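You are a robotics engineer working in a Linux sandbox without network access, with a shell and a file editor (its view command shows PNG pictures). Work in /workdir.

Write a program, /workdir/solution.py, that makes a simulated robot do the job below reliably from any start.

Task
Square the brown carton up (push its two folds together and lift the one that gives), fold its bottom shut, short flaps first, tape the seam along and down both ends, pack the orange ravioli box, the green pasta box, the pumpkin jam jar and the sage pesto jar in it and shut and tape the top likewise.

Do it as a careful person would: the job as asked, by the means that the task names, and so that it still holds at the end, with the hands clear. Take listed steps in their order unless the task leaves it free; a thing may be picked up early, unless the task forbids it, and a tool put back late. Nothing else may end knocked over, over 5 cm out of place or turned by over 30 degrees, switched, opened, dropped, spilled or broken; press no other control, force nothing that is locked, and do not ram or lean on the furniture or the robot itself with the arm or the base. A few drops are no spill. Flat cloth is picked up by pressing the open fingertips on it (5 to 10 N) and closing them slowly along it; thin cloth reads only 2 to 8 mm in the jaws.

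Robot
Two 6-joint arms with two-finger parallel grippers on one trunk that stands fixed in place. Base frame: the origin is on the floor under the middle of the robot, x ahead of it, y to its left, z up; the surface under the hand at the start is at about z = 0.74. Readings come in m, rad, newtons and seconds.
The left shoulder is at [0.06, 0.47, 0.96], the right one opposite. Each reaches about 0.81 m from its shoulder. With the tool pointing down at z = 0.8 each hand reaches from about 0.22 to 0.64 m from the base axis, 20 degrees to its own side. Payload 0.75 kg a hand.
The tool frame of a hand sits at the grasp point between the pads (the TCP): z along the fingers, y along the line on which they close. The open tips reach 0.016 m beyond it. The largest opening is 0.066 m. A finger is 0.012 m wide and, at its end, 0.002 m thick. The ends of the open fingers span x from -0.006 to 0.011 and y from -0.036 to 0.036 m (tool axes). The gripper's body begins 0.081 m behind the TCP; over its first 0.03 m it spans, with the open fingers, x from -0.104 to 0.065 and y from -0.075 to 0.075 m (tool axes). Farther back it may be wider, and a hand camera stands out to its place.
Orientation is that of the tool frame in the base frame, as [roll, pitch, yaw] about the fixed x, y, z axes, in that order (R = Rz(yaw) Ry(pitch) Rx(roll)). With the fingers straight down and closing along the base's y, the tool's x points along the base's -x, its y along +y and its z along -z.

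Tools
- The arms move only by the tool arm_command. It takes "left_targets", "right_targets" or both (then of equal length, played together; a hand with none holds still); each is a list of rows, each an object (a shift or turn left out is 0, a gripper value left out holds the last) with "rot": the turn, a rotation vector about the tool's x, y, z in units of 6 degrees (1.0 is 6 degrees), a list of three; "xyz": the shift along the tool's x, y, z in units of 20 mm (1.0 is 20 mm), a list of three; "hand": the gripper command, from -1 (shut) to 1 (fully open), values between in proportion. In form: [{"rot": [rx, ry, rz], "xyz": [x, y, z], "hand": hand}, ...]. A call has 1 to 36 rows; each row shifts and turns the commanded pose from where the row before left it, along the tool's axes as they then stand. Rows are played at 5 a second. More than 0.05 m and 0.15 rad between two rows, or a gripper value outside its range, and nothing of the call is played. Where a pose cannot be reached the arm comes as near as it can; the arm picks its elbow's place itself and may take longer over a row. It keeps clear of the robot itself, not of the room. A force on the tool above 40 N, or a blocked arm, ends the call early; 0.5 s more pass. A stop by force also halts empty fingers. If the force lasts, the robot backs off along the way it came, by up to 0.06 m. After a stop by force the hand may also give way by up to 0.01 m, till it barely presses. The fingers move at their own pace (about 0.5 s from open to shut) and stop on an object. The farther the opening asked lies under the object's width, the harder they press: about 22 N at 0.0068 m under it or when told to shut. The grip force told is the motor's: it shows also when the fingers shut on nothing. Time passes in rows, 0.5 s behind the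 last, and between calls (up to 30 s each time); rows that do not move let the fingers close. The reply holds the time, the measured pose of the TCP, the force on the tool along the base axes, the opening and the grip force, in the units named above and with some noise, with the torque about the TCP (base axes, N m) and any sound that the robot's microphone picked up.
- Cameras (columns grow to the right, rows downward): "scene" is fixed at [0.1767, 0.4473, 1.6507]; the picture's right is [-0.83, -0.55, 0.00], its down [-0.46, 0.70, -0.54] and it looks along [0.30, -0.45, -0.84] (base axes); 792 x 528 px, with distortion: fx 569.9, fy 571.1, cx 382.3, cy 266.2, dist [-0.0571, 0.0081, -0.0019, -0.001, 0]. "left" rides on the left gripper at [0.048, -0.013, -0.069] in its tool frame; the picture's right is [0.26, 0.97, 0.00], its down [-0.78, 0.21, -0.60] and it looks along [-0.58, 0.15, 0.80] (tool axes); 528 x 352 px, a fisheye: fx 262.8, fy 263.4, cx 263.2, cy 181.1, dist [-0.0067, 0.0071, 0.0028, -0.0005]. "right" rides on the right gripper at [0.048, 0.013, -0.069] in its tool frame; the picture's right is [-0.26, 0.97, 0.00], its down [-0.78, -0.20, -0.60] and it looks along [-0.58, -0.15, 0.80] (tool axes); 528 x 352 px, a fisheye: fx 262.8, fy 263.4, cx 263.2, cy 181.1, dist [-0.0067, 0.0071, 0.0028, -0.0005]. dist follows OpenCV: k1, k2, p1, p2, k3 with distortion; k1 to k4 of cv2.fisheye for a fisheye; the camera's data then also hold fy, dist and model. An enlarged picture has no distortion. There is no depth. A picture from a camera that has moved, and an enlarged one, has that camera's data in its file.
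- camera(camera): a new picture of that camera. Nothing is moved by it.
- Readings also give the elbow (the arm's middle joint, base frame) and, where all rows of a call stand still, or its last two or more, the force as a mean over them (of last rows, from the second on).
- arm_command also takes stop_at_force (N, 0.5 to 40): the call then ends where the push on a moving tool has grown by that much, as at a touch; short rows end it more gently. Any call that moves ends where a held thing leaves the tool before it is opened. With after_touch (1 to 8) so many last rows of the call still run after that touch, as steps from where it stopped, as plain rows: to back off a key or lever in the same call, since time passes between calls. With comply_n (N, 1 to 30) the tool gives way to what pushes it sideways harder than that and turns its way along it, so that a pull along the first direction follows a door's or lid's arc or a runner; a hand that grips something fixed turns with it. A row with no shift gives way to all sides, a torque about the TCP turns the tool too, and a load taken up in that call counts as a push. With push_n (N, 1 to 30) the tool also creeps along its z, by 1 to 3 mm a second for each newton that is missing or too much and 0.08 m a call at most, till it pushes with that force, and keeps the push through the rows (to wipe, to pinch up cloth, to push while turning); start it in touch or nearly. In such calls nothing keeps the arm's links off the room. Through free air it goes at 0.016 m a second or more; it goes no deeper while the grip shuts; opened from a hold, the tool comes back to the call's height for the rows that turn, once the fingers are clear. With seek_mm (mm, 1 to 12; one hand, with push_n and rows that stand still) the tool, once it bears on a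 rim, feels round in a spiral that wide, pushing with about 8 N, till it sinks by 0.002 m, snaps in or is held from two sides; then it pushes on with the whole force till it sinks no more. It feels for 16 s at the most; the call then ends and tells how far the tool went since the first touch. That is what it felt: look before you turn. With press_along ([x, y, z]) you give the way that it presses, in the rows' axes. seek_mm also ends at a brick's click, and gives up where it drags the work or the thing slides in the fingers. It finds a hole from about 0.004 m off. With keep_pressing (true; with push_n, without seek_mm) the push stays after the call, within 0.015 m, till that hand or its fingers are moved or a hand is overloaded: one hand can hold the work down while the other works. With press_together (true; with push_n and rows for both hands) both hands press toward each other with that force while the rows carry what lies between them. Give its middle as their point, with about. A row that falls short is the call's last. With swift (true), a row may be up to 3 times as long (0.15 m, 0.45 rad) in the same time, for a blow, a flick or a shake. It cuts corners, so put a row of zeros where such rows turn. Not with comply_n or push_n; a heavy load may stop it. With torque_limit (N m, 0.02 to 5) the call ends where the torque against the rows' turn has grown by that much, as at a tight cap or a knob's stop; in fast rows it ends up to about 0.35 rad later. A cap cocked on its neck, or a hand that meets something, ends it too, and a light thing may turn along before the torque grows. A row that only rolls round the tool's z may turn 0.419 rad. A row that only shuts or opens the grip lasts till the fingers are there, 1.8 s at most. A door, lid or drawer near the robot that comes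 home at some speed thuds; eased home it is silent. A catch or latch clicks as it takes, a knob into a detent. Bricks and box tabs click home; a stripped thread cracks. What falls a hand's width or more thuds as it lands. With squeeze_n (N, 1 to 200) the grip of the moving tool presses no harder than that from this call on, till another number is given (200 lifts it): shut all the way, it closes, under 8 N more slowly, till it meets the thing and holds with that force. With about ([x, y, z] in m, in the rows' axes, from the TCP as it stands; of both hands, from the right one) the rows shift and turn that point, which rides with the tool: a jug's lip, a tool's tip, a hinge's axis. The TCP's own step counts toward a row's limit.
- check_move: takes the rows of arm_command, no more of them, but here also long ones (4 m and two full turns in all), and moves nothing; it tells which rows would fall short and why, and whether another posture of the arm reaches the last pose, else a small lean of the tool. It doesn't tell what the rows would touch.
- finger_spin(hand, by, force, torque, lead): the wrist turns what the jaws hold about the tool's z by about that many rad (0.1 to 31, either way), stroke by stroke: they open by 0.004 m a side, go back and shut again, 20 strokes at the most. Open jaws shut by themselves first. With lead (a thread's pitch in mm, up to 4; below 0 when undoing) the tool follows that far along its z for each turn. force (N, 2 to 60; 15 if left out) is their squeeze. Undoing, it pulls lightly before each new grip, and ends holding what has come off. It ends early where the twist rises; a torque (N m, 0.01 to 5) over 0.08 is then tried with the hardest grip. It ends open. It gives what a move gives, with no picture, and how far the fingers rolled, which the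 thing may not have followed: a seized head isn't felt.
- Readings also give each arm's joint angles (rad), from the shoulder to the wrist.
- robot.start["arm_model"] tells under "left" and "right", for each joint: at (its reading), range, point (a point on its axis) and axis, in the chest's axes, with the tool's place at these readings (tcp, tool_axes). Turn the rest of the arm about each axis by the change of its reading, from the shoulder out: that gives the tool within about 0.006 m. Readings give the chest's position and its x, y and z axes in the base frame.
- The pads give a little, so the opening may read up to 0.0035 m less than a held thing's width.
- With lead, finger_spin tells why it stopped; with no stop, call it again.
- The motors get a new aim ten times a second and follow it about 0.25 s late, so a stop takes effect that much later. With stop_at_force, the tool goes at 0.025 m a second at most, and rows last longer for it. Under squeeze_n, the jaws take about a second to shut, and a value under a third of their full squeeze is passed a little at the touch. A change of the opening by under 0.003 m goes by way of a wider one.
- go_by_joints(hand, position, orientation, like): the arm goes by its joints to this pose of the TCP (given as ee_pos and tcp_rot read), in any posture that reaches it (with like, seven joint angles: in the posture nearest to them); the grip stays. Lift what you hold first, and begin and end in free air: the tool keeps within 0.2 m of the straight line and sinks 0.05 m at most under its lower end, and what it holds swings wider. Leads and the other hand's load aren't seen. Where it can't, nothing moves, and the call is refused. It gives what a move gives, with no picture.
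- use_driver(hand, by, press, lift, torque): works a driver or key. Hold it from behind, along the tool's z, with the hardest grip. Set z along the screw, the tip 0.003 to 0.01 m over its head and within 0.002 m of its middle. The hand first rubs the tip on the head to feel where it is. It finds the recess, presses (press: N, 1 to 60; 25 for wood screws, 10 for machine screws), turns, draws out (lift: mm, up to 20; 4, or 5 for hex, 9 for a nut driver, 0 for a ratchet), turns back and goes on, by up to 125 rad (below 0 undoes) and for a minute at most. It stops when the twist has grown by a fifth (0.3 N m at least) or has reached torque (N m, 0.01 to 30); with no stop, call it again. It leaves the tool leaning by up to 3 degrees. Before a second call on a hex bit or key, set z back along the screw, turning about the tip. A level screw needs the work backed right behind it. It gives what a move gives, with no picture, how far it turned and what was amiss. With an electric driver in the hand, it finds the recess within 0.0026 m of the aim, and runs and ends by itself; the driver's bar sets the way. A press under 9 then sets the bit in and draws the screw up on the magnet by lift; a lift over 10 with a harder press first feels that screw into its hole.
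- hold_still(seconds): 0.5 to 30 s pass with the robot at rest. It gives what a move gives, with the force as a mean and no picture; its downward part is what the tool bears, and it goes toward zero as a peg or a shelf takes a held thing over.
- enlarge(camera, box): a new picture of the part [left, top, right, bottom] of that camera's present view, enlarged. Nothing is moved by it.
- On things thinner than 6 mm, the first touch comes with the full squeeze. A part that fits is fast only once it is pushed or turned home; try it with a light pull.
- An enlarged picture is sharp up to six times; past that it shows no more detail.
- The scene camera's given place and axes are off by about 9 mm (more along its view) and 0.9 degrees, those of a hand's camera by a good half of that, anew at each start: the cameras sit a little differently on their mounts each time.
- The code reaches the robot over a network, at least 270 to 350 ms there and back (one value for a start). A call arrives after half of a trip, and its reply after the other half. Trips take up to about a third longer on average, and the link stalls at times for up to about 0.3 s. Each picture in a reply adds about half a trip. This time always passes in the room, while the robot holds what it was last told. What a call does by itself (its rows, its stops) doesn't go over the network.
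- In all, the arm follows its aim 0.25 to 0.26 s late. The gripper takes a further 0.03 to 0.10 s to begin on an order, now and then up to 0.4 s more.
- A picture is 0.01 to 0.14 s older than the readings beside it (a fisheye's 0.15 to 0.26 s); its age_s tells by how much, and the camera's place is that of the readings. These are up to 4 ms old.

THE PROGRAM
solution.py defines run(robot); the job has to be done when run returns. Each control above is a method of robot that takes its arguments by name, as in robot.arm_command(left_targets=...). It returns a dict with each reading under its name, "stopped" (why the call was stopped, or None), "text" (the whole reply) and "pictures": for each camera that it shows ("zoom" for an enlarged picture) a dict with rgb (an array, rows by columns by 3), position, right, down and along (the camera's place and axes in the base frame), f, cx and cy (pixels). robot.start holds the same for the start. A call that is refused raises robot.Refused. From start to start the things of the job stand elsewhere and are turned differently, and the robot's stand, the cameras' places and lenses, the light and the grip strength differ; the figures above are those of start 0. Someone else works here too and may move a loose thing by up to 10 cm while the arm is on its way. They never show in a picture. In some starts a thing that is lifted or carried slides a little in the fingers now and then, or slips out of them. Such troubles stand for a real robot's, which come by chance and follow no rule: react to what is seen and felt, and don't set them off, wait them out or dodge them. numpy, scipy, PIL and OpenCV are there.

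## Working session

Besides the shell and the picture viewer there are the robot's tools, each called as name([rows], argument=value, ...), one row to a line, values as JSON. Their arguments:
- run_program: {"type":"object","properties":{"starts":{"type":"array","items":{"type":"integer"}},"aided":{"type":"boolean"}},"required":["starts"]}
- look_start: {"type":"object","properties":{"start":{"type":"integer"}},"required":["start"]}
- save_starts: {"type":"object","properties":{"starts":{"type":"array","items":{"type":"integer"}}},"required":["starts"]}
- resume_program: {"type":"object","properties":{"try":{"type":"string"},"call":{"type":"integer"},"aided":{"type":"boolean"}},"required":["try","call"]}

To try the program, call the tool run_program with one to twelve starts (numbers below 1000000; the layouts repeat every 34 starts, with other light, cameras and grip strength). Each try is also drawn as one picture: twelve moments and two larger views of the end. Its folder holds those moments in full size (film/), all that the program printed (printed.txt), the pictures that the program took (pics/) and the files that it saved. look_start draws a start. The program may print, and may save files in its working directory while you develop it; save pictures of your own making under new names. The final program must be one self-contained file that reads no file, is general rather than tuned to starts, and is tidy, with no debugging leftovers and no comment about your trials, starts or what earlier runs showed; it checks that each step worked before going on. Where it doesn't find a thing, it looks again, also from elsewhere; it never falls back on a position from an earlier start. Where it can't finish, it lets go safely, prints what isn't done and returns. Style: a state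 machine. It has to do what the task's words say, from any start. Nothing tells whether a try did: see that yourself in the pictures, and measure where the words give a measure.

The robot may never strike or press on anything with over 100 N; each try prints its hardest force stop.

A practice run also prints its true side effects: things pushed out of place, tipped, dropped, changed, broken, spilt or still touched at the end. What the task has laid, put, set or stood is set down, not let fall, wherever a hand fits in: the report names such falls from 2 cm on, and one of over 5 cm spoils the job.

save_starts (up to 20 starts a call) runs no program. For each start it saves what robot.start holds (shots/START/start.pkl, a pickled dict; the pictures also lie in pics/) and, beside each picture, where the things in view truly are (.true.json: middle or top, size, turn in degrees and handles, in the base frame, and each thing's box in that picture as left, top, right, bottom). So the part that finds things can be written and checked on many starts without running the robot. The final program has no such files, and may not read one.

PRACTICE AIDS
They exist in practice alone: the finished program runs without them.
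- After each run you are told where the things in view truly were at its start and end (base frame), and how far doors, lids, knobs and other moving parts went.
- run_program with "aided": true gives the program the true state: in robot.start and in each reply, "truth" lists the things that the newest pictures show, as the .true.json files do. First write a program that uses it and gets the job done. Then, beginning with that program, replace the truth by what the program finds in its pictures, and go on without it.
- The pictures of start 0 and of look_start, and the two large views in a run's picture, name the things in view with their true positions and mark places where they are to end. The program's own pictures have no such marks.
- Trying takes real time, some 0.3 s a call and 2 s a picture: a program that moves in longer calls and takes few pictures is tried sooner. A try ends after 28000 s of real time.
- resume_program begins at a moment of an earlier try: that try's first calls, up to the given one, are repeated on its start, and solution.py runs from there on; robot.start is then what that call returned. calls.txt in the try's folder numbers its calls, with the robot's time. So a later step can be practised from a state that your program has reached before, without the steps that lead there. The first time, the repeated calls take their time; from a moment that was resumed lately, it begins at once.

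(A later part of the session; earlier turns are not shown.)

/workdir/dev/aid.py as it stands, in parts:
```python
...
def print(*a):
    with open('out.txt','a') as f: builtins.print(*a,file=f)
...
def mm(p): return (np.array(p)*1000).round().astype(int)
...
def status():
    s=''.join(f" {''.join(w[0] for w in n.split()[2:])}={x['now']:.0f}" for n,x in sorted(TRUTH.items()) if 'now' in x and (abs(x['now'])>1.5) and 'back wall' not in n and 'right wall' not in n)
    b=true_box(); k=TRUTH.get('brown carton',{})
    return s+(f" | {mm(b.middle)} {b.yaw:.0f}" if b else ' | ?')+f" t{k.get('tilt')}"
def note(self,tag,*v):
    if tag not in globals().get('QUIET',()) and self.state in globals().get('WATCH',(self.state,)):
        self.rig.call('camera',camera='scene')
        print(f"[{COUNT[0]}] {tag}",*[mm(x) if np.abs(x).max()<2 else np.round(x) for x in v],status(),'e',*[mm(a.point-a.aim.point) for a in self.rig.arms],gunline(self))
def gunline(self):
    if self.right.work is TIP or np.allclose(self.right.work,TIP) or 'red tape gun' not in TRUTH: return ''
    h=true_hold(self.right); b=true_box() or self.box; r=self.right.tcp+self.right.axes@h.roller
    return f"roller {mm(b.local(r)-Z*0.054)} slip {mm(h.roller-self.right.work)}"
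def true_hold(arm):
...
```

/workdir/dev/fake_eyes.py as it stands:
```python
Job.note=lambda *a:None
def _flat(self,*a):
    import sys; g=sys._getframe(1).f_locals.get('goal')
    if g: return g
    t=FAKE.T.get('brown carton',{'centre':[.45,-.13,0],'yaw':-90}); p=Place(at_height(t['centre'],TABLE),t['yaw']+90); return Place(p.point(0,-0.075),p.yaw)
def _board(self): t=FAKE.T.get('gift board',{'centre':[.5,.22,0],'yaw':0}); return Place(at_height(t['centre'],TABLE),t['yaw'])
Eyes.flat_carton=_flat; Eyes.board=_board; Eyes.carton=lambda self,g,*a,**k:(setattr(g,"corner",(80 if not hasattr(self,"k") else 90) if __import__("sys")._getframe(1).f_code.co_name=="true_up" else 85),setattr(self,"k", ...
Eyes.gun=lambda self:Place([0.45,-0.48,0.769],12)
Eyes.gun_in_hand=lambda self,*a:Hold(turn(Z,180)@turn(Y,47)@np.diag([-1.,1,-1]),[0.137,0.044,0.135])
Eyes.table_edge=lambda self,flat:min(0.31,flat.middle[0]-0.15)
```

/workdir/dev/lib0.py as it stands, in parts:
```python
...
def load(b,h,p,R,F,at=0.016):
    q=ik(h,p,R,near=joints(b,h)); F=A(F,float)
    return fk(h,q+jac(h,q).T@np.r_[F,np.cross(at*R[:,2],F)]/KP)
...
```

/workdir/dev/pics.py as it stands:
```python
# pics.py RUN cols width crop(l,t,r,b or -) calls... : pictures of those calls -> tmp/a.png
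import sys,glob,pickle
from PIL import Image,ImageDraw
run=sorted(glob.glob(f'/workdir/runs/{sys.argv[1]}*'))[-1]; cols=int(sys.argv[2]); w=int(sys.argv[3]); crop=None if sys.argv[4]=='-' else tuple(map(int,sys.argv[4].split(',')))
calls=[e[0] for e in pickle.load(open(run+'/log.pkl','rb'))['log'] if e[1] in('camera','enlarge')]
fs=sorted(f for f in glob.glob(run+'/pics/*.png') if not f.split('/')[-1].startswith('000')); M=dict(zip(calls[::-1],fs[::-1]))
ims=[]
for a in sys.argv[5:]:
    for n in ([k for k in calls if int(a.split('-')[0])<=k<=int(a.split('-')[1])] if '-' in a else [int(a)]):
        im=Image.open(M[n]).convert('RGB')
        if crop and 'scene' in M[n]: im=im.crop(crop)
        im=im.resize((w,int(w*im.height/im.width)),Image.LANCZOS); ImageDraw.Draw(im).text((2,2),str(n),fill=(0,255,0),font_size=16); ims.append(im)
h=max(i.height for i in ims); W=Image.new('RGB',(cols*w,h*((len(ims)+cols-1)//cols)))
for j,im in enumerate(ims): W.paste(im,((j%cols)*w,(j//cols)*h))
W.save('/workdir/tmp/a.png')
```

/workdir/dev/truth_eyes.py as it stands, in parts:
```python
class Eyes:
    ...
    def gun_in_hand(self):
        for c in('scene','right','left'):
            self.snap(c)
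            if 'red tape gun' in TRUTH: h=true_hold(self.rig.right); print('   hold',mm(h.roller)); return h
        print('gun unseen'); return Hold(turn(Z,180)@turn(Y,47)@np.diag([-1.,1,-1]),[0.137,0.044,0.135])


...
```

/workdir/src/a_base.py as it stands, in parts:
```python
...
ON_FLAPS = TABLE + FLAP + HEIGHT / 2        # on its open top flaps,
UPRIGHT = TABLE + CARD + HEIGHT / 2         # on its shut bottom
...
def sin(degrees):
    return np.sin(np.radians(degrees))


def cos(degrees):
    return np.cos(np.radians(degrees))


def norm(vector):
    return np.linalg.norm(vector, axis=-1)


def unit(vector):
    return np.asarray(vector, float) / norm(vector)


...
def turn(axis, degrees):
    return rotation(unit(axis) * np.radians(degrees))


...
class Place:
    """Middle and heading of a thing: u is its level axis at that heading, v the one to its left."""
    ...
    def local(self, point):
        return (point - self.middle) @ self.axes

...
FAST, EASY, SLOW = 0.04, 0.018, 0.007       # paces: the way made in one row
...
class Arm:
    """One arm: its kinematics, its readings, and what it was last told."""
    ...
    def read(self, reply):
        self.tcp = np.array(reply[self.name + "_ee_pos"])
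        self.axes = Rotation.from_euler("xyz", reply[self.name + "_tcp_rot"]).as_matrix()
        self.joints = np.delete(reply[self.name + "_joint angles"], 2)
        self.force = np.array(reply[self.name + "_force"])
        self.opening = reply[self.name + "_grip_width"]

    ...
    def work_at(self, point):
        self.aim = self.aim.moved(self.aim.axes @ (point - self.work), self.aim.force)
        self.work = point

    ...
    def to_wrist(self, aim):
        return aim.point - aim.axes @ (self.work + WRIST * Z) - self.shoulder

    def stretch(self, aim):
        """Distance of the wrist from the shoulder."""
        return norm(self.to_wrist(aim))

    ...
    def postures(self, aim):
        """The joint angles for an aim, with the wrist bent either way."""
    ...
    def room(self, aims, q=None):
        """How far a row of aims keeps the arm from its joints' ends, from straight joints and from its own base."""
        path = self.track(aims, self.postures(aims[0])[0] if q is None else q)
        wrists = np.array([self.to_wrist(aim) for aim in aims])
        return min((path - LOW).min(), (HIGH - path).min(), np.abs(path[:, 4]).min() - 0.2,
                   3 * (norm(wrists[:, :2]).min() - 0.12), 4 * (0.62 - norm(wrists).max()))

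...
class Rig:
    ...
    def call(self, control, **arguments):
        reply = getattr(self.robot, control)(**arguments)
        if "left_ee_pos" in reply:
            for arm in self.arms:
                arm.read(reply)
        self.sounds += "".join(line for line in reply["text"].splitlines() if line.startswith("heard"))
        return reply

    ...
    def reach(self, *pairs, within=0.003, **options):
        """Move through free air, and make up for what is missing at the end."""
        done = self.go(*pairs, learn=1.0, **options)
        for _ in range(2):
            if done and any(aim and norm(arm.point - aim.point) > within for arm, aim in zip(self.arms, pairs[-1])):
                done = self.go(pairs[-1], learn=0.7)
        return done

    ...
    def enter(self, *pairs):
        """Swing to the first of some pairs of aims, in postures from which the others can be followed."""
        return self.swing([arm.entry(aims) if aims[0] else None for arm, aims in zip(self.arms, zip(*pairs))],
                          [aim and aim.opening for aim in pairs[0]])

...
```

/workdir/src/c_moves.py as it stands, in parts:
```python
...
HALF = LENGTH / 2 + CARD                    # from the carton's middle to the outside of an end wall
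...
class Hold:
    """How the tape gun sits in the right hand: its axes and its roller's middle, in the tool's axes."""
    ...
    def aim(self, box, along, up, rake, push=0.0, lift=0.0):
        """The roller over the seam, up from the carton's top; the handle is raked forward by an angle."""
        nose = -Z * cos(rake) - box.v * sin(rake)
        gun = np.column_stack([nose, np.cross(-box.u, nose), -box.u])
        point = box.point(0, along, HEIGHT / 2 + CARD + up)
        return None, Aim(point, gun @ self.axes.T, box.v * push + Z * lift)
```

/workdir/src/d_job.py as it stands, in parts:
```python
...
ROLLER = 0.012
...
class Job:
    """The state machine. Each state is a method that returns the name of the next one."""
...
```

View /workdir/tmp/a.png

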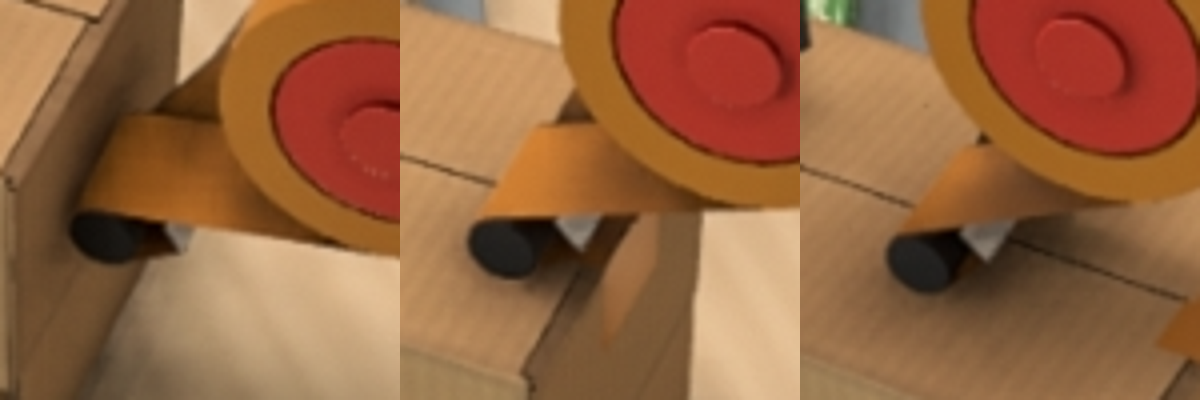

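```bash
cd /workdir && python3 - <<'E'
import pickle,numpy as np
for n,c,k,r,A in pickle.load(open('/workdir/runs/042_start30/log.pkl','rb'))['log']:
    T={t['name']:t for t in r.get('truth',[])}
    if c=='camera' and 'red tape gun' in T and n>145:
        g=T['red tape gun']; d=np.array(g['centre'])-g['handles'][0]; d/=np.linalg.norm(d); y=np.radians(T['brown carton']['yaw']+90)
        u=np.array([np.cos(y),np.sin(y),0]); v=np.cross([0,0,1],u)
        print(n,'rake',round(np.degrees(np.arctan2(-d@v,-d[2]))-10.6,1),'side',round(np.degrees(np.arcsin(d@u)),1),{k:v for k,v in g.items() if k not in('name','centre','handles')})
E
cat dev/e20.py | cut -c1-260; ls runs/035_start14; grep -n "" runs/035_start14/printed.txt | head -8 | cut -c1-200
```

```text
146 rake -15.2 side -3.1 {'size': [0.307, 0.125, 0.058], 'yaw': 146.0, 'tilt': 88, 'foot_top_z': [0.893, 1.224]}
151 rake -17.9 side -0.6 {'size': [0.307, 0.125, 0.058], 'yaw': 137.0, 'tilt': 90, 'foot_top_z': [0.812, 1.143]}
153 rake -6.8 side -0.4 {'size': [0.307, 0.125, 0.058], 'yaw': 141.0, 'tilt': 89, 'foot_top_z': [0.906, 1.225]}
156 rake -1.2 side 0.8 {'size': [0.307, 0.125, 0.058], 'yaw': 153.0, 'tilt': 90, 'foot_top_z': [0.916, 1.226]}
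162 rake 35.8 side 4.9 {'size': [0.307, 0.125, 0.058], 'yaw': -42.0, 'tilt': 92, 'foot_top_z': [0.903, 1.227]}
164 rake 47.4 side 6.0 {'size': [0.307, 0.125, 0.058], 'yaw': -43.0, 'tilt': 92, 'foot_top_z': [0.88, 1.18]}
166 rake 44.2 side 1.5 {'size': [0.307, 0.125, 0.058], 'yaw': -48.0, 'tilt': 92, 'foot_top_z': [0.827, 1.136]}
168 rake 32.1 side -1.1 {'size': [0.307, 0.125, 0.058], 'yaw': -50.0, 'tilt': 91, 'foot_top_z': [0.831, 1.158]}
170 rake 19.9 side -0.5 {'size': [0.307, 0.125, 0.058], 'yaw': -51.0, 'tilt': 90, 'foot_top_z': [0.845, 1.176]}
172 rake 7.4 side -0.9 {'size': [0.307, 0.125, 0.058], 'yaw': -53.0, 'tilt': 90, 'foot_top_z': [0.86, 1.182]}
174 rake 9.0 side 1.8 {'size': [0.307, 0.125, 0.058], 'yaw': -36.0, 'tilt': 92, 'foot_top_z': [0.861, 1.185]}
def main(b):
    b.rel('left',[0,0,-0.012],n=2); b.pic('scene'); c,t=box(b); print(c,t); c[2]=0.92; O=np.zeros(3)
    HOLD['G'],HOLD['r']=gunfit(b,'start')
    def st(tag): b.pic('scene'); gunfit(b,tag); print('   F',b.last['right_force'],'box',mm(box(b)[0]))
    gpath(b,[(c-t*0.1255-Z*0.005,-25,t*7+Z*4),(c-t*0.1255+Z*0.03,-25,t*2+Z*6)],t,8); st('up'); b.pic('left')
    gpath(b,[(c-t*0.1255+Z*0.03,-25,t*2+Z*6),(c-t*0.095+Z*0.03,-10,t*5+Z*4)],t,6); st('over'); b.pic('left')
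    gpath(b,[(c-t*0.095+Z*0.03,-10,t*5+Z*4),(c-t*0.095+Z*0.012,-10,t*4-Z*6)],t,5); st('down'); b.pic('left')
    gpath(b,[(c-t*0.095+Z*0.012,-10,t*4-Z*6),(c-t*0.05+Z*0.012,0,t*6-Z*6)],t,8); st('roll'); b.pic('left')
    gpath(b,[(c-t*0.05+Z*0.012,0,t*6-Z*6),(c+t*0.0+Z*0.012,0,t*6-Z*6)],t,8); st('roll'); b.pic('left'); brief(b)
    b.rel('left',Z*0.06,step=0.015); b.go('left',c+t*0.10+Z*0.12,lean(-t,20,t)); brief(b,'left off'); b.pic('left'); b.zoom('left',[160,80,380,300]); b.pic('right')
calls.txt
film
film.png
log.pkl
pics
printed.txt
solution.py
1:[ 0.3795 -0.14    0.866 ] [-0.4966  0.868   0.    ]
2:[148] start gun beta 47.2 twist -3.0 grip [-56 -17 -10] roller in hand [139  44 135] world [ 434 -253  910]
3:[150] up gun beta 47.5 twist -4.6 grip [-57 -17  -9] roller in hand [137  50 136] world [ 434 -234  964]
4:   F [2.8, -0.5, -9.7] box [ 380 -140  866]
5:[153] over gun beta 46.2 twist -6.1 grip [-63 -22 -12] roller in hand [146  51 135] world [ 410 -201  959]
6:   F [11.6, 3.1, 1.1] box [ 380 -140  866]
7:[156] down gun beta 46.1 twist -8.2 grip [-64 -22 -11] roller in hand [144  57 134] world [ 399 -203  939]
8:   F [9.9, 3.0, 8.5] box [ 380 -140  866]
```

```bash
cd /workdir && python3 dev/pics.py 042 3 420 160,200,300,330 162 164 166 168 172 174
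```

```text
(no output)
```

View /workdir/tmp/a.png

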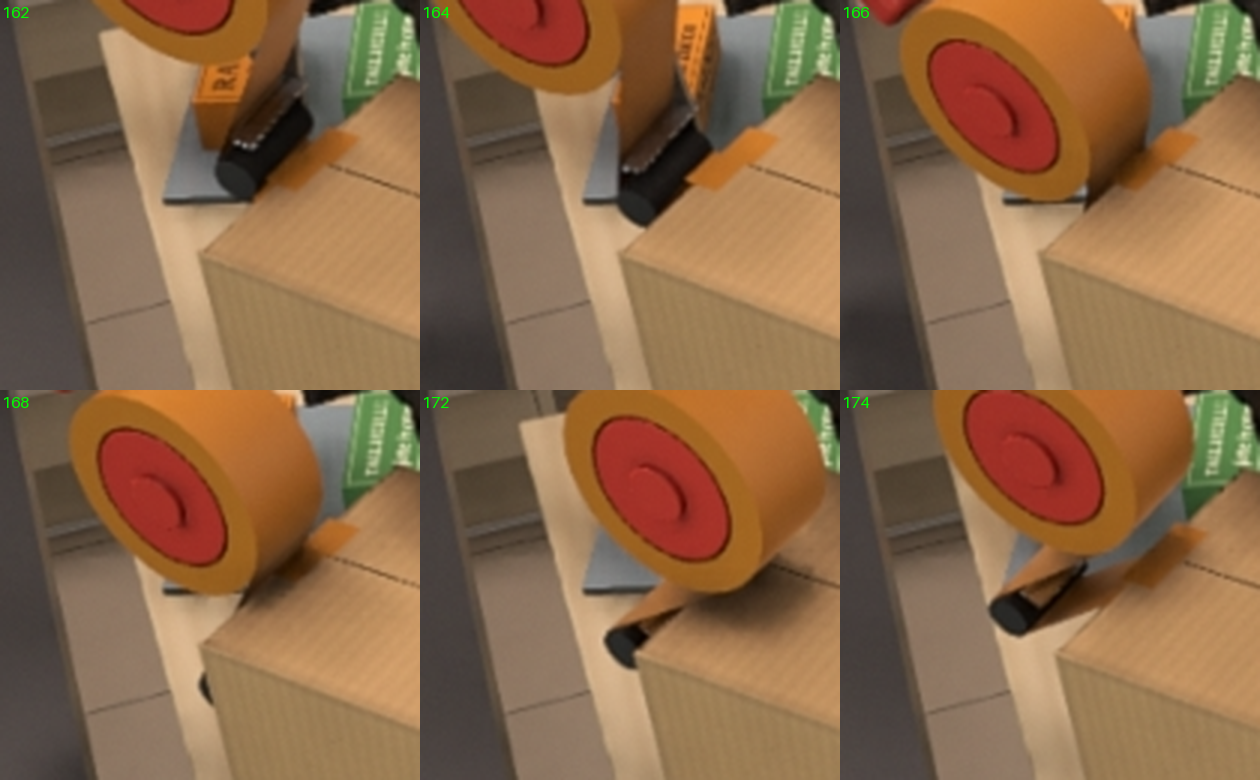

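```bash
cd /workdir && cat > dev/reachtape.py <<'E'
import sys
G={}; exec(open('/workdir/src/a_base.py').read()+open('/workdir/src/c_moves.py').read(),G); globals().update(G)
arm=Arm('right'); hold=Hold(turn(Z,180)@turn(Y,47)@np.diag([-1.,1,-1]),[0.137,0.04,0.138]); arm.work=hold.roller
np.set_printoptions(precision=2,suppress=True,linewidth=200)
for c,psi,z in(((.38,-.13),45,ON_FLAPS),((.38,-.13),45,UPRIGHT),((.40,-.15),30,UPRIGHT),((.40,-.15),60,UPRIGHT),((.42,-.15),80,UPRIGHT)):
    box=Place([*c,z],psi); print(c,psi,z)
    for al,up,rakes in((-.1255,-.055,(-45,-20,0)),(-.1,.012,(10,25,45)),(.1255,-.05,(55,70,85,100,115))):
        for r in rakes:
            a=hold.aim(box,al,up,r)[1]; q=arm.postures(a)[0]; w=arm.to_wrist(a)+arm.shoulder
            print('  ',al,r,'stretch %.3f'%arm.stretch(a),'wrist',w,'q',q,'room %.2f'%arm.room([a]))
E
python3 dev/reachtape.py
```

```text
(0.38, -0.13) 45 0.8654999999999999
   -0.1255 -45 stretch 0.521 wrist [ 0.57 -0.5   1.08] q [-0.06  0.62  1.27  1.07  1.35 -0.83] room 0.40
   -0.1255 -20 stretch 0.478 wrist [ 0.49 -0.42  1.17] q [ 0.12  0.26  1.52  0.81  1.03 -0.85] room 0.57
   -0.1255 0 stretch 0.443 wrist [ 0.41 -0.34  1.2 ] q [ 0.36  0.05  1.7   0.43  0.74 -0.64] room 0.54
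   -0.1 10 stretch 0.465 wrist [ 0.34 -0.28  1.27] q [ 0.59 -0.06  1.59  0.01  0.84 -0.27] room 0.62
   -0.1 25 stretch 0.449 wrist [ 0.28 -0.22  1.26] q [ 0.85 -0.07  1.67 -0.5   0.83  0.09] room 0.63
   -0.1 45 stretch 0.433 wrist [ 0.21 -0.14  1.2 ] q [ 1.15  0.02  1.75 -1.05  0.99  0.47] room 0.72
   0.1255 55 stretch 0.537 wrist [0.02 0.05 1.1 ] q [ 1.65  0.64  1.16 -1.14  1.49  0.66] room 0.33
   0.1255 70 stretch 0.562 wrist [-0.02  0.08  1.02] q [ 1.71  0.88  0.96 -1.29  1.64  0.54] room 0.23
   0.1255 85 stretch 0.583 wrist [-0.04  0.1   0.94] q [ 1.74  1.13  0.75 -1.45  1.74  0.39] room 0.09
   0.1255 100 stretch 0.598 wrist [-0.04  0.11  0.85] q [ 1.76  1.28  0.76 -1.6   1.77  0.34] room -0.06
   0.1255 115 stretch 0.607 wrist [-0.03  0.1   0.76] q [ 1.76  1.42  0.78 -1.76  1.81  0.27] room -0.20
(0.38, -0.13) 45 0.7939999999999999
   -0.1255 -45 stretch 0.510 wrist [ 0.57 -0.5   1.01] q [-0.06  0.72  1.34  1.11  1.27 -0.99] room 0.44
   -0.1255 -20 stretch 0.451 wrist [ 0.49 -0.42  1.1 ] q [ 0.12  0.34  1.66  0.92  0.89 -1.05] room 0.68
   -0.1255 0 stretch 0.408 wrist [ 0.41 -0.34  1.13] q [ 0.36  0.11  1.86  0.58  0.54 -0.83] room 0.34
   -0.1 10 stretch 0.420 wrist [ 0.34 -0.28  1.2 ] q [ 0.59 -0.04  1.81  0.01  0.6  -0.27] room 0.40
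   -0.1 25 stretch 0.406 wrist [ 0.28 -0.22  1.19] q [ 0.85 -0.04  1.87 -0.64  0.63  0.28] room 0.43
   -0.1 45 stretch 0.397 wrist [ 0.21 -0.14  1.13] q [ 1.15  0.09  1.91 -1.2   0.89  0.73] room 0.69
   0.1255 55 stretch 0.524 wrist [0.02 0.05 1.03] q [ 1.65  0.73  1.25 -1.16  1.42  0.82] room 0.39
   0.1255 70 stretch 0.559 wrist [-0.02  0.08  0.95] q [ 1.71  0.99  0.99 -1.28  1.6   0.68] room 0.23
   0.1255 85 stretch 0.590 wrist [-0.04  0.1   0.87] q [ 1.75  1.26  0.74 -1.43  1.72  0.51] room -0.04
   0.1255 100 stretch 0.615 wrist [-0.04  0.11  0.78] q [ 1.78  1.39  0.76 -1.57  1.74  0.46] room -0.17
   0.1255 115 stretch 0.634 wrist [-0.03  0.1   0.69] q [ 1.79  1.56  0.71 -1.73  1.77  0.36] room -0.34
(0.4, -0.15) 30 0.7939999999999999
   -0.1255 -45 stretch 0.436 wrist [ 0.48 -0.56  1.01] q [-0.2   0.51  1.73  1.23  1.1  -1.13] room 0.71
   -0.1255 -20 stretch 0.393 wrist [ 0.43 -0.46  1.1 ] q [ 0.04  0.16  1.93  0.98  0.71 -1.02] room 0.51
   -0.1255 0 stretch 0.372 wrist [ 0.37 -0.36  1.13] q [ 0.35 -0.01  2.02  0.31  0.41 -0.42] room 0.21
   -0.1 10 stretch 0.406 wrist [ 0.33 -0.28  1.2 ] q [ 0.61 -0.09  1.87 -0.31  0.64  0.2 ] room 0.44
   -0.1 25 stretch 0.411 wrist [ 0.28 -0.21  1.19] q [ 0.86 -0.02  1.85 -0.8   0.81  0.58] room 0.61
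   -0.1 45 stretch 0.427 wrist [ 0.23 -0.12  1.13] q [ 1.12  0.19  1.78 -1.14  1.1   0.79] room 0.77
   0.1255 55 stretch 0.590 wrist [0.1  0.12 1.03] q [ 1.51  0.99  0.73 -1.12  1.61  0.65] room 0.12
   0.1255 70 stretch 0.629 wrist [0.07 0.16 0.95] q [ 1.59  1.1   0.73 -1.28  1.64  0.61] room -0.04
   0.1255 85 stretch 0.661 wrist [0.06 0.18 0.87] q [ 1.65  1.22  0.74 -1.42  1.65  0.54] room -0.16
   0.1255 100 stretch 0.685 wrist [0.05 0.19 0.78] q [ 1.69  1.35  0.76 -1.55  1.67  0.45] room -0.26
   0.1255 115 stretch 0.700 wrist [0.06 0.18 0.69] q [ 1.7   1.5   0.75 -1.69  1.69  0.33] room -0.32
(0.4, -0.15) 60 0.7939999999999999
   -0.1255 -45 stretch 0.618 wrist [ 0.68 -0.46  1.01] q [-0.01  1.02  0.74  1.04  1.49 -0.84] room 0.01
   -0.1255 -20 stretch 0.540 wrist [ 0.58 -0.4   1.1 ] q [ 0.13  0.65  1.14  0.84  1.2  -1.03] room 0.32
   -0.1255 0 stretch 0.470 wrist [ 0.48 -0.35  1.13] q [ 0.29  0.32  1.57  0.71  0.8  -1.15] room 0.60
   -0.1 10 stretch 0.453 wrist [ 0.4 -0.3  1.2] q [ 0.45  0.09  1.65  0.43  0.72 -0.89] room 0.52
   -0.1 25 stretch 0.409 wrist [ 0.33 -0.26  1.19] q [ 0.67 -0.03  1.86 -0.07  0.47 -0.5 ] room 0.27
   -0.1 45 stretch 0.360 wrist [ 0.24 -0.21  1.13] q [ 0.98 -0.04  2.07 -1.27  0.51  0.58] room 0.31
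   0.1255 55 stretch 0.407 wrist [ 0.   -0.07  1.03] q [ 1.71  0.39  1.87 -1.33  1.16  1.04] room 0.83
   0.1255 70 stretch 0.435 wrist [-0.04 -0.05  0.95] q [ 1.8   0.63  1.74 -1.41  1.37  1.02] room 0.59
   0.1255 85 stretch 0.465 wrist [-0.06 -0.03  0.87] q [ 1.85  0.88  1.59 -1.49  1.55  0.97] room 0.34
   0.1255 100 stretch 0.495 wrist [-0.07 -0.03  0.78] q [ 1.86  1.14  1.43 -1.6   1.71  0.87] room 0.08
   0.1255 115 stretch 0.523 wrist [-0.06 -0.04  0.69] q [ 1.83  1.39  1.26 -1.74  1.84  0.75] room -0.17
(0.42, -0.15) 80 0.7939999999999999
   -0.1255 -45 stretch 0.738 wrist [ 0.79 -0.35  1.01] q [ 0.08  0.97  0.72  1.05  1.38 -1.  ] room -0.47
   -0.1255 -20 stretch 0.644 wrist [ 0.67 -0.33  1.1 ] q [ 0.21  0.86  0.73  0.84  1.37 -1.12] room -0.10
   -0.1255 0 stretch 0.554 wrist [ 0.56 -0.31  1.13] q [ 0.32  0.64  1.03  0.71  1.17 -1.27] room 0.26
   -0.1 10 stretch 0.514 wrist [ 0.48 -0.29  1.2 ] q [ 0.4   0.33  1.32  0.63  1.01 -1.27] room 0.43
   -0.1 25 stretch 0.444 wrist [ 0.39 -0.28  1.19] q [ 0.53  0.1   1.7   0.57  0.63 -1.38] room 0.43
   -0.1 45 stretch 0.353 wrist [ 0.29 -0.26  1.13] q [ 0.84 -0.03  2.07 -1.15  0.18  0.23] room -0.02
   0.1255 55 stretch 0.269 wrist [ 0.02 -0.21  1.03] q [ 1.72  0.03  2.42 -1.68  0.91  1.25] room 0.42
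   0.1255 70 stretch 0.281 wrist [-0.03 -0.2   0.95] q [ 1.89  0.33  2.37 -1.73  1.22  1.37] room 0.48
   0.1255 85 stretch 0.310 wrist [-0.06 -0.2   0.87] q [ 1.98  0.66  2.26 -1.73  1.47  1.41] room 0.53
   0.1255 100 stretch 0.350 wrist [-0.06 -0.2   0.78] q [ 1.99  0.98  2.11 -1.74  1.69  1.39] room 0.24
   0.1255 115 stretch 0.396 wrist [-0.05 -0.2   0.69] q [ 1.95  1.27  1.91 -1.8   1.9   1.31] room -0.05
```

```bash
cd /workdir && python3 - <<'E'
p='dev/aid.py'; s=open(p).read()
s=s.replace('''    return f"roller {mm(b.local(r)-Z*0.054)} slip {mm(h.roller-self.right.work)}"''','''    g=TRUTH['red tape gun']; d=unit(np.array(g['centre'])-g['handles'][0]); rake=np.degrees(np.arctan2(-d@b.v,-d[2]))-10.6
    return f"roller {mm(b.local(r)-Z*0.054)} rake {rake:.0f} slip {mm(h.roller-self.right.work)} F{np.round(self.right.force@b.axes).astype(int)}"''')
s=s.replace('''status(),'e',*[mm(a.point-a.aim.point) for a in self.rig.arms],gunline(self))''','''*([gunline(self),status().split('|')[1]] if gunline(self) else [status(),'e',*[mm(a.point-a.aim.point) for a in self.rig.arms]]))''')
open(p,'w').write(s)
E
cat > dev/x1.py <<'E'

def tape_start(self):
    rig, box = self.rig, self.box
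    hold = self.hold = self.eyes.gun_in_hand()
    self.right.work_at(hold.roller)
    wall = -HALF - ROLLER
    rig.enter(hold.aim(box, wall - 0.06, 0.02, -15))
    hold = self.hold = self.eyes.gun_in_hand()
    self.right.work_at(hold.roller)
    rig.reach(hold.aim(box, wall - 0.03, -0.055, -20), hold.aim(box, wall - 0.015, -0.055, -20))
    def go(*a):
        rig.go(hold.aim(box,*a),pace=SLOW); self.note(str([round(x*1000) if abs(x)<1 else x for x in a]))
    rig.go(hold.aim(box, wall, -0.055, -20),pace=SLOW)
    go(wall,-0.055,-20,7); go(wall,-0.035,-20,7,4); go(wall,-0.015,-15,7,4); go(wall,0.005,-10,7,5); go(wall,0.03,0,2,6)
    go(wall+0.025,0.03,18,5,4); go(wall+0.025,ROLLER,20,4,-6)
    for a in(-0.08,-0.06,-0.04): go(a,ROLLER,20,5,-6)
    rig.go(hold.aim(box,-0.04,ROLLER,20,2,-6),pace=SLOW)
    return "hold_beside"
def tape_end(self):
    rig, box, hold = self.rig, self.box, self.hold
    wall = HALF + ROLLER
    def go(*a):
        rig.go(hold.aim(box,*a),pace=SLOW); self.note(str([round(x*1000) if abs(x)<1 else x for x in a]))
    for a,r in((0.0,25),(0.04,35),(0.08,48),(0.105,58)): go(a,ROLLER,r,5,-6)
    go(wall+0.006,ROLLER,66,4,0); go(wall+0.006,-0.012,72,2,-4); go(wall,-0.012,72,-6,-4)
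    for z in(-0.03,-0.045,-0.06): go(wall,z,72,-6,-5)
    return "cut"
def cut(self):
    rig, box, hold = self.rig, self.box, self.hold
    wall = HALF + ROLLER
    def go(*a):
        rig.go(hold.aim(box,*a),pace=SLOW); self.note(str([round(x*1000) if abs(x)<1 else x for x in a]))
    for r in(60,50,42): go(wall,-0.06,r,-6,-5)
    go(wall,-0.08,45,-6,-5)
    go(wall+0.03,-0.08,45,0,-5)
    return "return_gun"
Job.tape_start=tape_start; Job.tape_end=tape_end; Job.cut=cut
E
./mk -t -r 042_start30 tape_start -s return_gun dev/x1.py && timeout 60 python3 dev/fake.py -r
```

```text
resume runs/042_start30 call 143
FAKE -r done 66 s 34 calls == cut done [177] 66s  | ? tNone
```

resume_program(try="runs/042_start30", call=143, aided=true)

```text
start 30: the program ran to its end; ended at 464 s after 63 calls; force stops 0; side effects: pc carton back bottom is still touched; pc gun is still touched; picture: runs/043_start30/film.png
truly, at the start (base frame, m): brown carton middle [0.455, -0.104, 0.742], turned -124.0 degrees; orange ravioli box middle [0.312, 0.244, 0.768], turned 70.0 degrees; brown carton inside top [0.418, -0.079, 0.818], turned -124.0 degrees; green pasta box middle [0.402, 0.211, 0.768], turned 70.0 degrees; pumpkin jam jar middle [0.484, 0.131, 0.772], turned 70.0 degrees; sage pesto jar middle [0.517, 0.221, 0.772], turned 70.0 degrees; gift board middle [0.411, 0.208, 0.744], turned 70.0 degrees; brown carton back bottom flap middle [0.298, -0.18, 0.751], turned to 0.0 degrees (shut 90.0, open 0.0); brown carton front bottom flap middle [0.381, -0.055, 0.742], turned to 0.0 degrees (shut 90.0, open 0.0); brown carton left bottom flap middle [0.404, -0.028, 0.748], turned to 0.0 degrees (shut 90.0, open 0.0); brown carton right bottom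 flap middle [0.282, -0.211, 0.744], turned to -0.0 degrees (shut 90.0, open 0.0); brown carton back wall middle [0.372, -0.229, 0.751], turned to 178.0 degrees (shut 90.0, open 0.0); brown carton left wall middle [0.474, -0.075, 0.748], turned to 2.0 degrees (shut 90.0, open 0.0); brown carton right wall middle [0.352, -0.258, 0.744], turned to 2.0 degrees (shut 90.0, open 0.0); brown carton back top flap middle [0.446, -0.278, 0.751], turned to 0.0 degrees (shut 90.0, open 0.0); brown carton front top flap middle [0.529, -0.153, 0.742], turned to 0.0 degrees (shut 90.0, open 0.0)
truly, at the end (base frame, m): brown carton middle [0.325, -0.185, 0.866], turned -46.0 degrees; orange ravioli box middle [0.312, 0.244, 0.768], turned 70.0 degrees; brown carton inside top [0.381, -0.132, 0.911], turned -46.0 degrees; green pasta box middle [0.402, 0.211, 0.768], turned 70.0 degrees; pumpkin jam jar middle [0.484, 0.131, 0.772], turned 70.0 degrees; sage pesto jar middle [0.517, 0.221, 0.772], turned 70.0 degrees; brown carton back bottom flap middle [0.411, -0.107, 0.917], turned to 90.3 degrees (shut 90.0, open 0.0); brown carton left bottom flap middle [0.33, -0.08, 0.913], turned to 90.0 degrees (shut 90.0, open 0.0); brown carton back wall middle [0.439, -0.081, 0.866], turned to 91.3 degrees (shut 90.0, open 0.0); red tape gun middle [0.22, 0.021, 0.969], turned -48.0 degrees; brown carton front bottom flap middle [0.353, -0.158, 0.917], turned to 90.2 degrees (shut 90.0, open 0.0); brown carton left wall middle [0.305, -0.052, 0.866], turned to 88.7 degrees (shut 90.0, open 0.0); brown carton right bottom flap middle [0.433, -0.186, 0.913], turned to 90.0 degrees (shut 90.0, open 0.0); brown carton right wall middle [0.459, -0.214, 0.866], turned to 88.7 degrees (shut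 90.0, open 0.0); brown carton front top flap middle [0.325, -0.185, 0.778], turned to 0.1 degrees (shut 90.0, open 0.0); brown carton right top flap middle [0.459, -0.214, 0.781], turned to -0.0 degrees (shut 90.0, open 0.0)
truly, parts that move: brown carton back bottom flap turns from 90 (shut) to 0 (open) degrees: 0 at the start, 0 to 90.3 on the way, 90.3 at the end; brown carton front bottom flap turns from 90 (shut) to 0 (open) degrees: 0 at the start, 0 to 90.3 on the way, 90.2 at the end; brown carton left bottom flap turns from 90 (shut) to 0 (open) degrees: 0 at the start, 0 to 90 on the way, 90 at the end; brown carton right bottom flap turns from 90 (shut) to 0 (open) degrees: -0 at the start, -0 to 90 on the way, 90 at the end; brown carton back wall turns from 90 (shut) to 0 (open) degrees: 178 at the start, 90.9 to 178 on the way, 91.3 at the end; brown carton left wall turns from 90 (shut) to 0 (open) degrees: 2 at the start, 2 to 89.1 on the way, 88.7 at the end; brown carton right wall turns from 90 (shut) to 0 (open) degrees: 2 at the start, 2 to 89.1 on the way, 88.7 at the end; brown carton back top flap turns from 90 (shut) to 0 (open) degrees: 0 at the start, 0 to 0 on the way, 0 at the end
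```

```bash
cd /workdir && ./o 043 . 60 130
```

```text
--- runs/043_start30
 hold [132 29 146]
 hold [137 32 142]
[152] [-126, -55, -20, 7] roller [-10 -126 -61] rake -17 slip [1 -16 3] F[10 -11 -4] [381 -132 866] 44 t90
 ! 153 ['heard: rip'] 
[154] [-126, -35, -20, 7, 4] roller [-13 -125 -36] rake -17 slip [3 -20 2] F[3 -6 -10] [381 -132 866] 44 t90
[156] [-126, -15, -15, 7, 4] roller [-5 -126 -15] rake -12 slip [0 -22 5] F[2 -6 -8] [381 -131 866] 44 t90
[158] [-126, 5, -10, 7, 5] roller [-1 -99 19] rake -14 slip [0 -4 3] F[2 -1 -9] [381 -131 866] 44 t90
[160] [-126, 30, 0, 2, 6] roller [2 -123 43] rake -1 slip [2 -4 3] F[2 -2 -7] [381 -131 866] 44 t90
[162] [-100, 30, 18, 5, 4] roller [4 -87 39] rake 16 slip [5 -6 2] F[13 -1 2] [381 -131 866] 44 t90
 ! 163 ['heard: rip'] 
[164] [-100, 12, 20, 4, -6] roller [-9 -87 13] rake 17 slip [3 -5 3] F[10 0 7] [381 -131 866] 44 t90
[166] [-80, 12, 20, 5, -6] roller [-12 -67 13] rake 17 slip [3 -4 2] F[-4 -2 -4] [381 -131 866] 44 t90
 ! 167 ['heard: rip'] 
[168] [-60, 12, 20, 5, -6] roller [-8 -48 13] rake 17 slip [3 -7 3] F[-9 -3 -5] [381 -131 866] 44 t90
 ! 169 ['heard: rip'] 
[170] [-40, 12, 20, 5, -6] roller [-7 -26 13] rake 17 slip [4 -6 2] F[-8 -3 -6] [381 -131 866] 44 t90
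== tape_start done [171] 421s bbf=90 fbf=90 lbf=90 lw=89 rbf=90 | [381 -131 866] 44 t90
 ! 172 ['heard: rip'] 
[173] left off roller [-7 -36 12] rake 18 slip [2 -6 4] F[-7 -2 -6] [379 -129 866] 43 t90
== hold_beside done [176] 430s bbf=90 fbf=90 lbf=90 lw=89 rbf=90 | [379 -129 866] 43 t90
 ! 177 ['heard: rip'] 
[178] [0, 12, 25, 5, -6] roller [-5 14 12] rake 21 slip [4 -7 2] F[-9 -5 -4] [379 -129 866] 43 t90
 ! 179 ['heard: rip'] 
[180] [40, 12, 35, 5, -6] roller [-2 56 12] rake 31 slip [4 -7 3] F[-8 -8 -6] [379 -129 866] 43 t90
 ! 181 ['heard: rip'] 
[182] [80, 12, 48, 5, -6] roller [0 91 13] rake 45 slip [4 -9 4] F[-7 -10 -3] [379 -129 866] 43 t90
 ! 183 ['heard: rip'] 
[184] [105, 12, 58, 5, -6] roller [-3 119 9] rake 54 slip [5 -4 2] F[-8 -10 -3] [379 -129 866] 43 t90
[186] [132, 12, 66, 4, 0] roller [-3 137 13] rake 63 slip [4 -3 3] F[-11 -16 -6] [379 -129 866] 43 t90
[188] [132, -12, 72, 2, -4] roller [-3 134 -20] rake 68 slip [6 -4 2] F[-12 -18 -4] [379 -129 866] 43 t90
 ! 189 ['heard: rip'] 
[190] [126, -12, 72, -6, -4] roller [-14 129 -42] rake 64 slip [8 18 -5] F[11 21 -6] [379 -129 866] 43 t90
[192] [126, -30, 72, -6, -5] roller [-16 127 -50] rake 64 slip [7 16 -3] F[0 5 0] [379 -129 866] 43 t90
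[194] [126, -45, 72, -6, -5] roller [-15 128 -68] rake 64 slip [6 18 -3] F[1 4 0] [379 -129 866] 43 t90
[196] [126, -60, 72, -6, -5] roller [-14 129 -88] rake 63 slip [6 21 -3] F[2 7 -1] [379 -129 866] 43 t90
== tape_end done [196] 452s bbf=90 fbf=90 lbf=90 lw=89 rbf=90 | [379 -129 866] 43 t90
[198] [126, -60, 60, -6, -5] roller [-18 128 -86] rake 53 slip [5 18 -3] F[11 19 -6] [379 -129 866] 43 t90
[200] [126, -60, 50, -6, -5] roller [-18 128 -77] rake 44 slip [5 17 -3] F[10 16 -4] [379 -129 866] 43 t90
[202] [126, -60, 42, -6, -5] roller [-19 136 -70] rake 36 slip [4 16 -3] F[9 18 0] [379 -130 866] 43 t90
[204] [126, -80, 45, -6, -5] roller [-19 140 -85] rake 39 slip [5 17 -5] F[-8 0 0] [382 -133 866] 44 t90
[206] [156, -80, 45, 0, -5] roller [-13 182 -94] rake 36 slip [6 18 -5] F[-9 -12 -6] [382 -133 866] 44 t90
== cut done [206] 464s bbf=90 fbf=90 lbf=90 lw=89 rbf=90 | [382 -133 866] 44 t90
```

```bash
cd /workdir && python3 dev/pics.py 043 4 320 150,170,450,390 160 164 166 168 173 180 184 186 188 190 196 206
```

```text
(no output)
```

View /workdir/tmp/a.png

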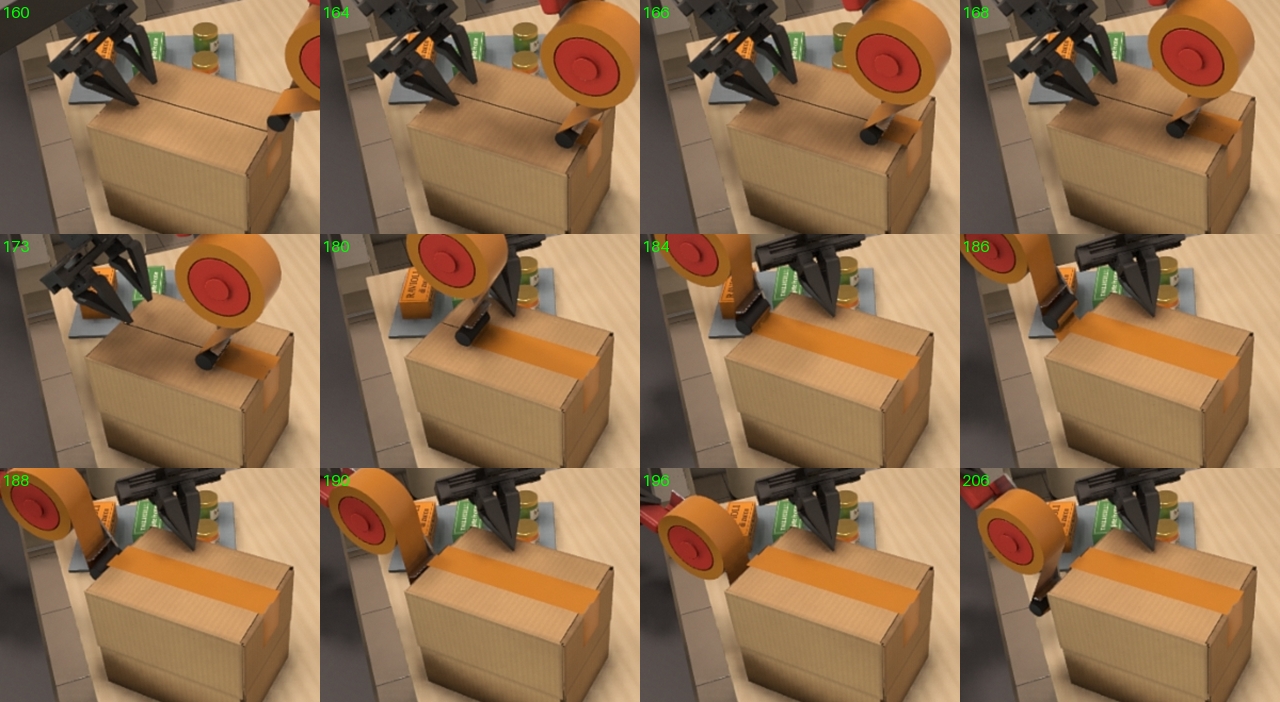

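```bash
cd /workdir && cat > dev/x2.py <<'E'

def cut(self):
    rig, box, hold = self.rig, self.box, self.hold
    wall = HALF + ROLLER
    def go(*a):
        rig.go(hold.aim(box,*a),pace=SLOW); self.note(str([round(x*1000) if abs(x)<1 else x for x in a]))
    go(wall+0.03,-0.04,60,0,0); go(wall+0.07,-0.01,45,3,0); rig.call('enlarge',camera='scene',box=[130,180,310,340])
    go(wall+0.015,-0.02,45,0,0)
    go(wall,-0.02,45,-6,0)
    for r in(35,25,15,5): go(wall,-0.02,r,-7,0)
    go(wall,-0.04,25,-7,-5)
    go(wall+0.05,-0.02,25,3,0);  rig.call('enlarge',camera='scene',box=[130,180,310,340])
    return "return_gun"
Job.cut=cut
E
./mk -t -r 043_start30 cut -s return_gun dev/x2.py
```

```text
resume runs/043_start30 call 196
```

resume_program(try="runs/043_start30", call=196, aided=true)

```text
start 30: the program ran to its end; ended at 481 s after 22 calls; force stops 0; side effects: pc carton back bottom is still touched; pc gun is still touched; picture: runs/044_start30/film.png
truly, at the start (base frame, m): brown carton middle [0.455, -0.104, 0.742], turned -124.0 degrees; orange ravioli box middle [0.312, 0.244, 0.768], turned 70.0 degrees; brown carton inside top [0.418, -0.079, 0.818], turned -124.0 degrees; green pasta box middle [0.402, 0.211, 0.768], turned 70.0 degrees; pumpkin jam jar middle [0.484, 0.131, 0.772], turned 70.0 degrees; sage pesto jar middle [0.517, 0.221, 0.772], turned 70.0 degrees; gift board middle [0.411, 0.208, 0.744], turned 70.0 degrees; brown carton back bottom flap middle [0.298, -0.18, 0.751], turned to 0.0 degrees (shut 90.0, open 0.0); brown carton front bottom flap middle [0.381, -0.055, 0.742], turned to 0.0 degrees (shut 90.0, open 0.0); brown carton left bottom flap middle [0.404, -0.028, 0.748], turned to 0.0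 degrees (shut 90.0, open 0.0); brown carton right bottom flap middle [0.282, -0.211, 0.744], turned to -0.0 degrees (shut 90.0, open 0.0); brown carton back wall middle [0.372, -0.229, 0.751], turned to 178.0 degrees (shut 90.0, open 0.0); brown carton left wall middle [0.474, -0.075, 0.748], turned to 2.0 degrees (shut 90.0, open 0.0); brown carton right wall middle [0.352, -0.258, 0.744], turned to 2.0 degrees (shut 90.0, open 0.0); brown carton back top flap middle [0.446, -0.278, 0.751], turned to 0.0 degrees (shut 90.0, open 0.0); brown carton front top flap middle [0.529, -0.153, 0.742], turned to 0.0 degrees (shut 90.0, open 0.0)
truly, at the end (base frame, m): brown carton middle [0.322, -0.18, 0.866], turned -47.0 degrees; orange ravioli box middle [0.312, 0.244, 0.768], turned 70.0 degrees; brown carton inside top [0.379, -0.128, 0.911], turned -47.0 degrees; green pasta box middle [0.402, 0.211, 0.768], turned 70.0 degrees; pumpkin jam jar middle [0.484, 0.131, 0.772], turned 70.0 degrees; sage pesto jar middle [0.517, 0.221, 0.772], turned 70.0 degrees; brown carton back bottom flap middle [0.409, -0.104, 0.917], turned to 90.3 degrees (shut 90.0, open 0.0); brown carton left bottom flap middle [0.329, -0.076, 0.913], turned to 90.2 degrees (shut 90.0, open 0.0); brown carton back wall middle [0.437, -0.078, 0.866], turned to 91.3 degrees (shut 90.0, open 0.0); red tape gun middle [0.239, 0.001, 1.054], turned -42.0 degrees; brown carton front bottom flap middle [0.35, -0.154, 0.917], turned to 90.1 degrees (shut 90.0, open 0.0); brown carton right bottom flap middle [0.43, -0.183, 0.913], turned to 90.0 degrees (shut 90.0, open 0.0); brown carton left wall middle [0.304, -0.047, 0.866], turned to 88.7 degrees (shut 90.0, open 0.0); brown carton right wall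 middle [0.456, -0.211, 0.866], turned to 88.7 degrees (shut 90.0, open 0.0); brown carton left top flap middle [0.304, -0.047, 0.781], turned to 0.0 degrees (shut 90.0, open 0.0); brown carton front top flap middle [0.322, -0.181, 0.778], turned to -0.9 degrees (shut 90.0, open 0.0)
truly, parts that move: brown carton back bottom flap turns from 90 (shut) to 0 (open) degrees: 0 at the start, 0 to 90.3 on the way, 90.3 at the end; brown carton front bottom flap turns from 90 (shut) to 0 (open) degrees: 0 at the start, 0 to 90.3 on the way, 90.1 at the end; brown carton left bottom flap turns from 90 (shut) to 0 (open) degrees: 0 at the start, 0 to 90.4 on the way, 90.2 at the end; brown carton right bottom flap turns from 90 (shut) to 0 (open) degrees: -0 at the start, -0 to 90 on the way, 90 at the end; brown carton back wall turns from 90 (shut) to 0 (open) degrees: 178 at the start, 91.1 to 178 on the way, 91.3 at the end; brown carton left wall turns from 90 (shut) to 0 (open) degrees: 2 at the start, 2 to 88.9 on the way, 88.7 at the end; brown carton right wall turns from 90 (shut) to 0 (open) degrees: 2 at the start, 2 to 88.9 on the way, 88.7 at the end; brown carton back top flap turns from 90 (shut) to 0 (open) degrees: 0 at the start, 0 to 0 on the way, 0 at the end
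```

```bash
cd /workdir && ./o 044 . 60 130; python3 dev/pics.py 044 4 320 130,180,310,340 198-230
```

```text
--- runs/044_start30
[198] [156, -40, 60, 0, 0] roller [-11 161 -59] rake 53 slip [5 18 -4] F[1 3 -10] [379 -129 866] 43 t90
 ! 199 ['heard: snap'] 
[200] [196, -10, 45, 3, 0] roller [-11 221 -26] rake 36 slip [5 18 -3] F[0 3 -8] [379 -129 866] 43 t90
[203] [140, -20, 45, 0, 0] roller [-13 153 -33] rake 38 slip [5 16 -2] F[12 15 -2] [379 -129 866] 43 t90
[205] [126, -20, 45, -6, 0] roller [-18 128 -29] rake 39 slip [5 19 -4] F[11 17 -3] [379 -129 866] 43 t90
[207] [126, -20, 35, -7, 0] roller [-24 130 -26] rake 29 slip [7 21 -7] F[11 16 -1] [379 -130 866] 43 t90
[209] [126, -20, 25, -7, 0] roller [-24 132 -21] rake 19 slip [6 21 -7] F[11 16 -1] [378 -130 866] 43 t90
[211] [126, -20, 15, -7, 0] roller [-24 135 -17] rake 8 slip [7 22 -7] F[12 14 0] [378 -130 866] 43 t90
[213] [126, -20, 5, -7, 0] roller [-26 139 -11] rake -3 slip [9 27 -12] F[10 13 1] [378 -130 866] 43 t90
[215] [126, -40, 25, -7, -5] roller [-29 135 -22] rake 17 slip [13 28 -17] F[-6 1 9] [380 -129 866] 43 t90
[217] [176, -20, 25, 3, 0] roller [-12 193 -15] rake 19 slip [7 5 -1] F[-9 -10 -9] [380 -129 866] 43 t90
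== cut done [218] 480s bbf=90 fbf=90 lbf=90 lw=89 rbf=90 | [380 -129 866] 43 t90
```

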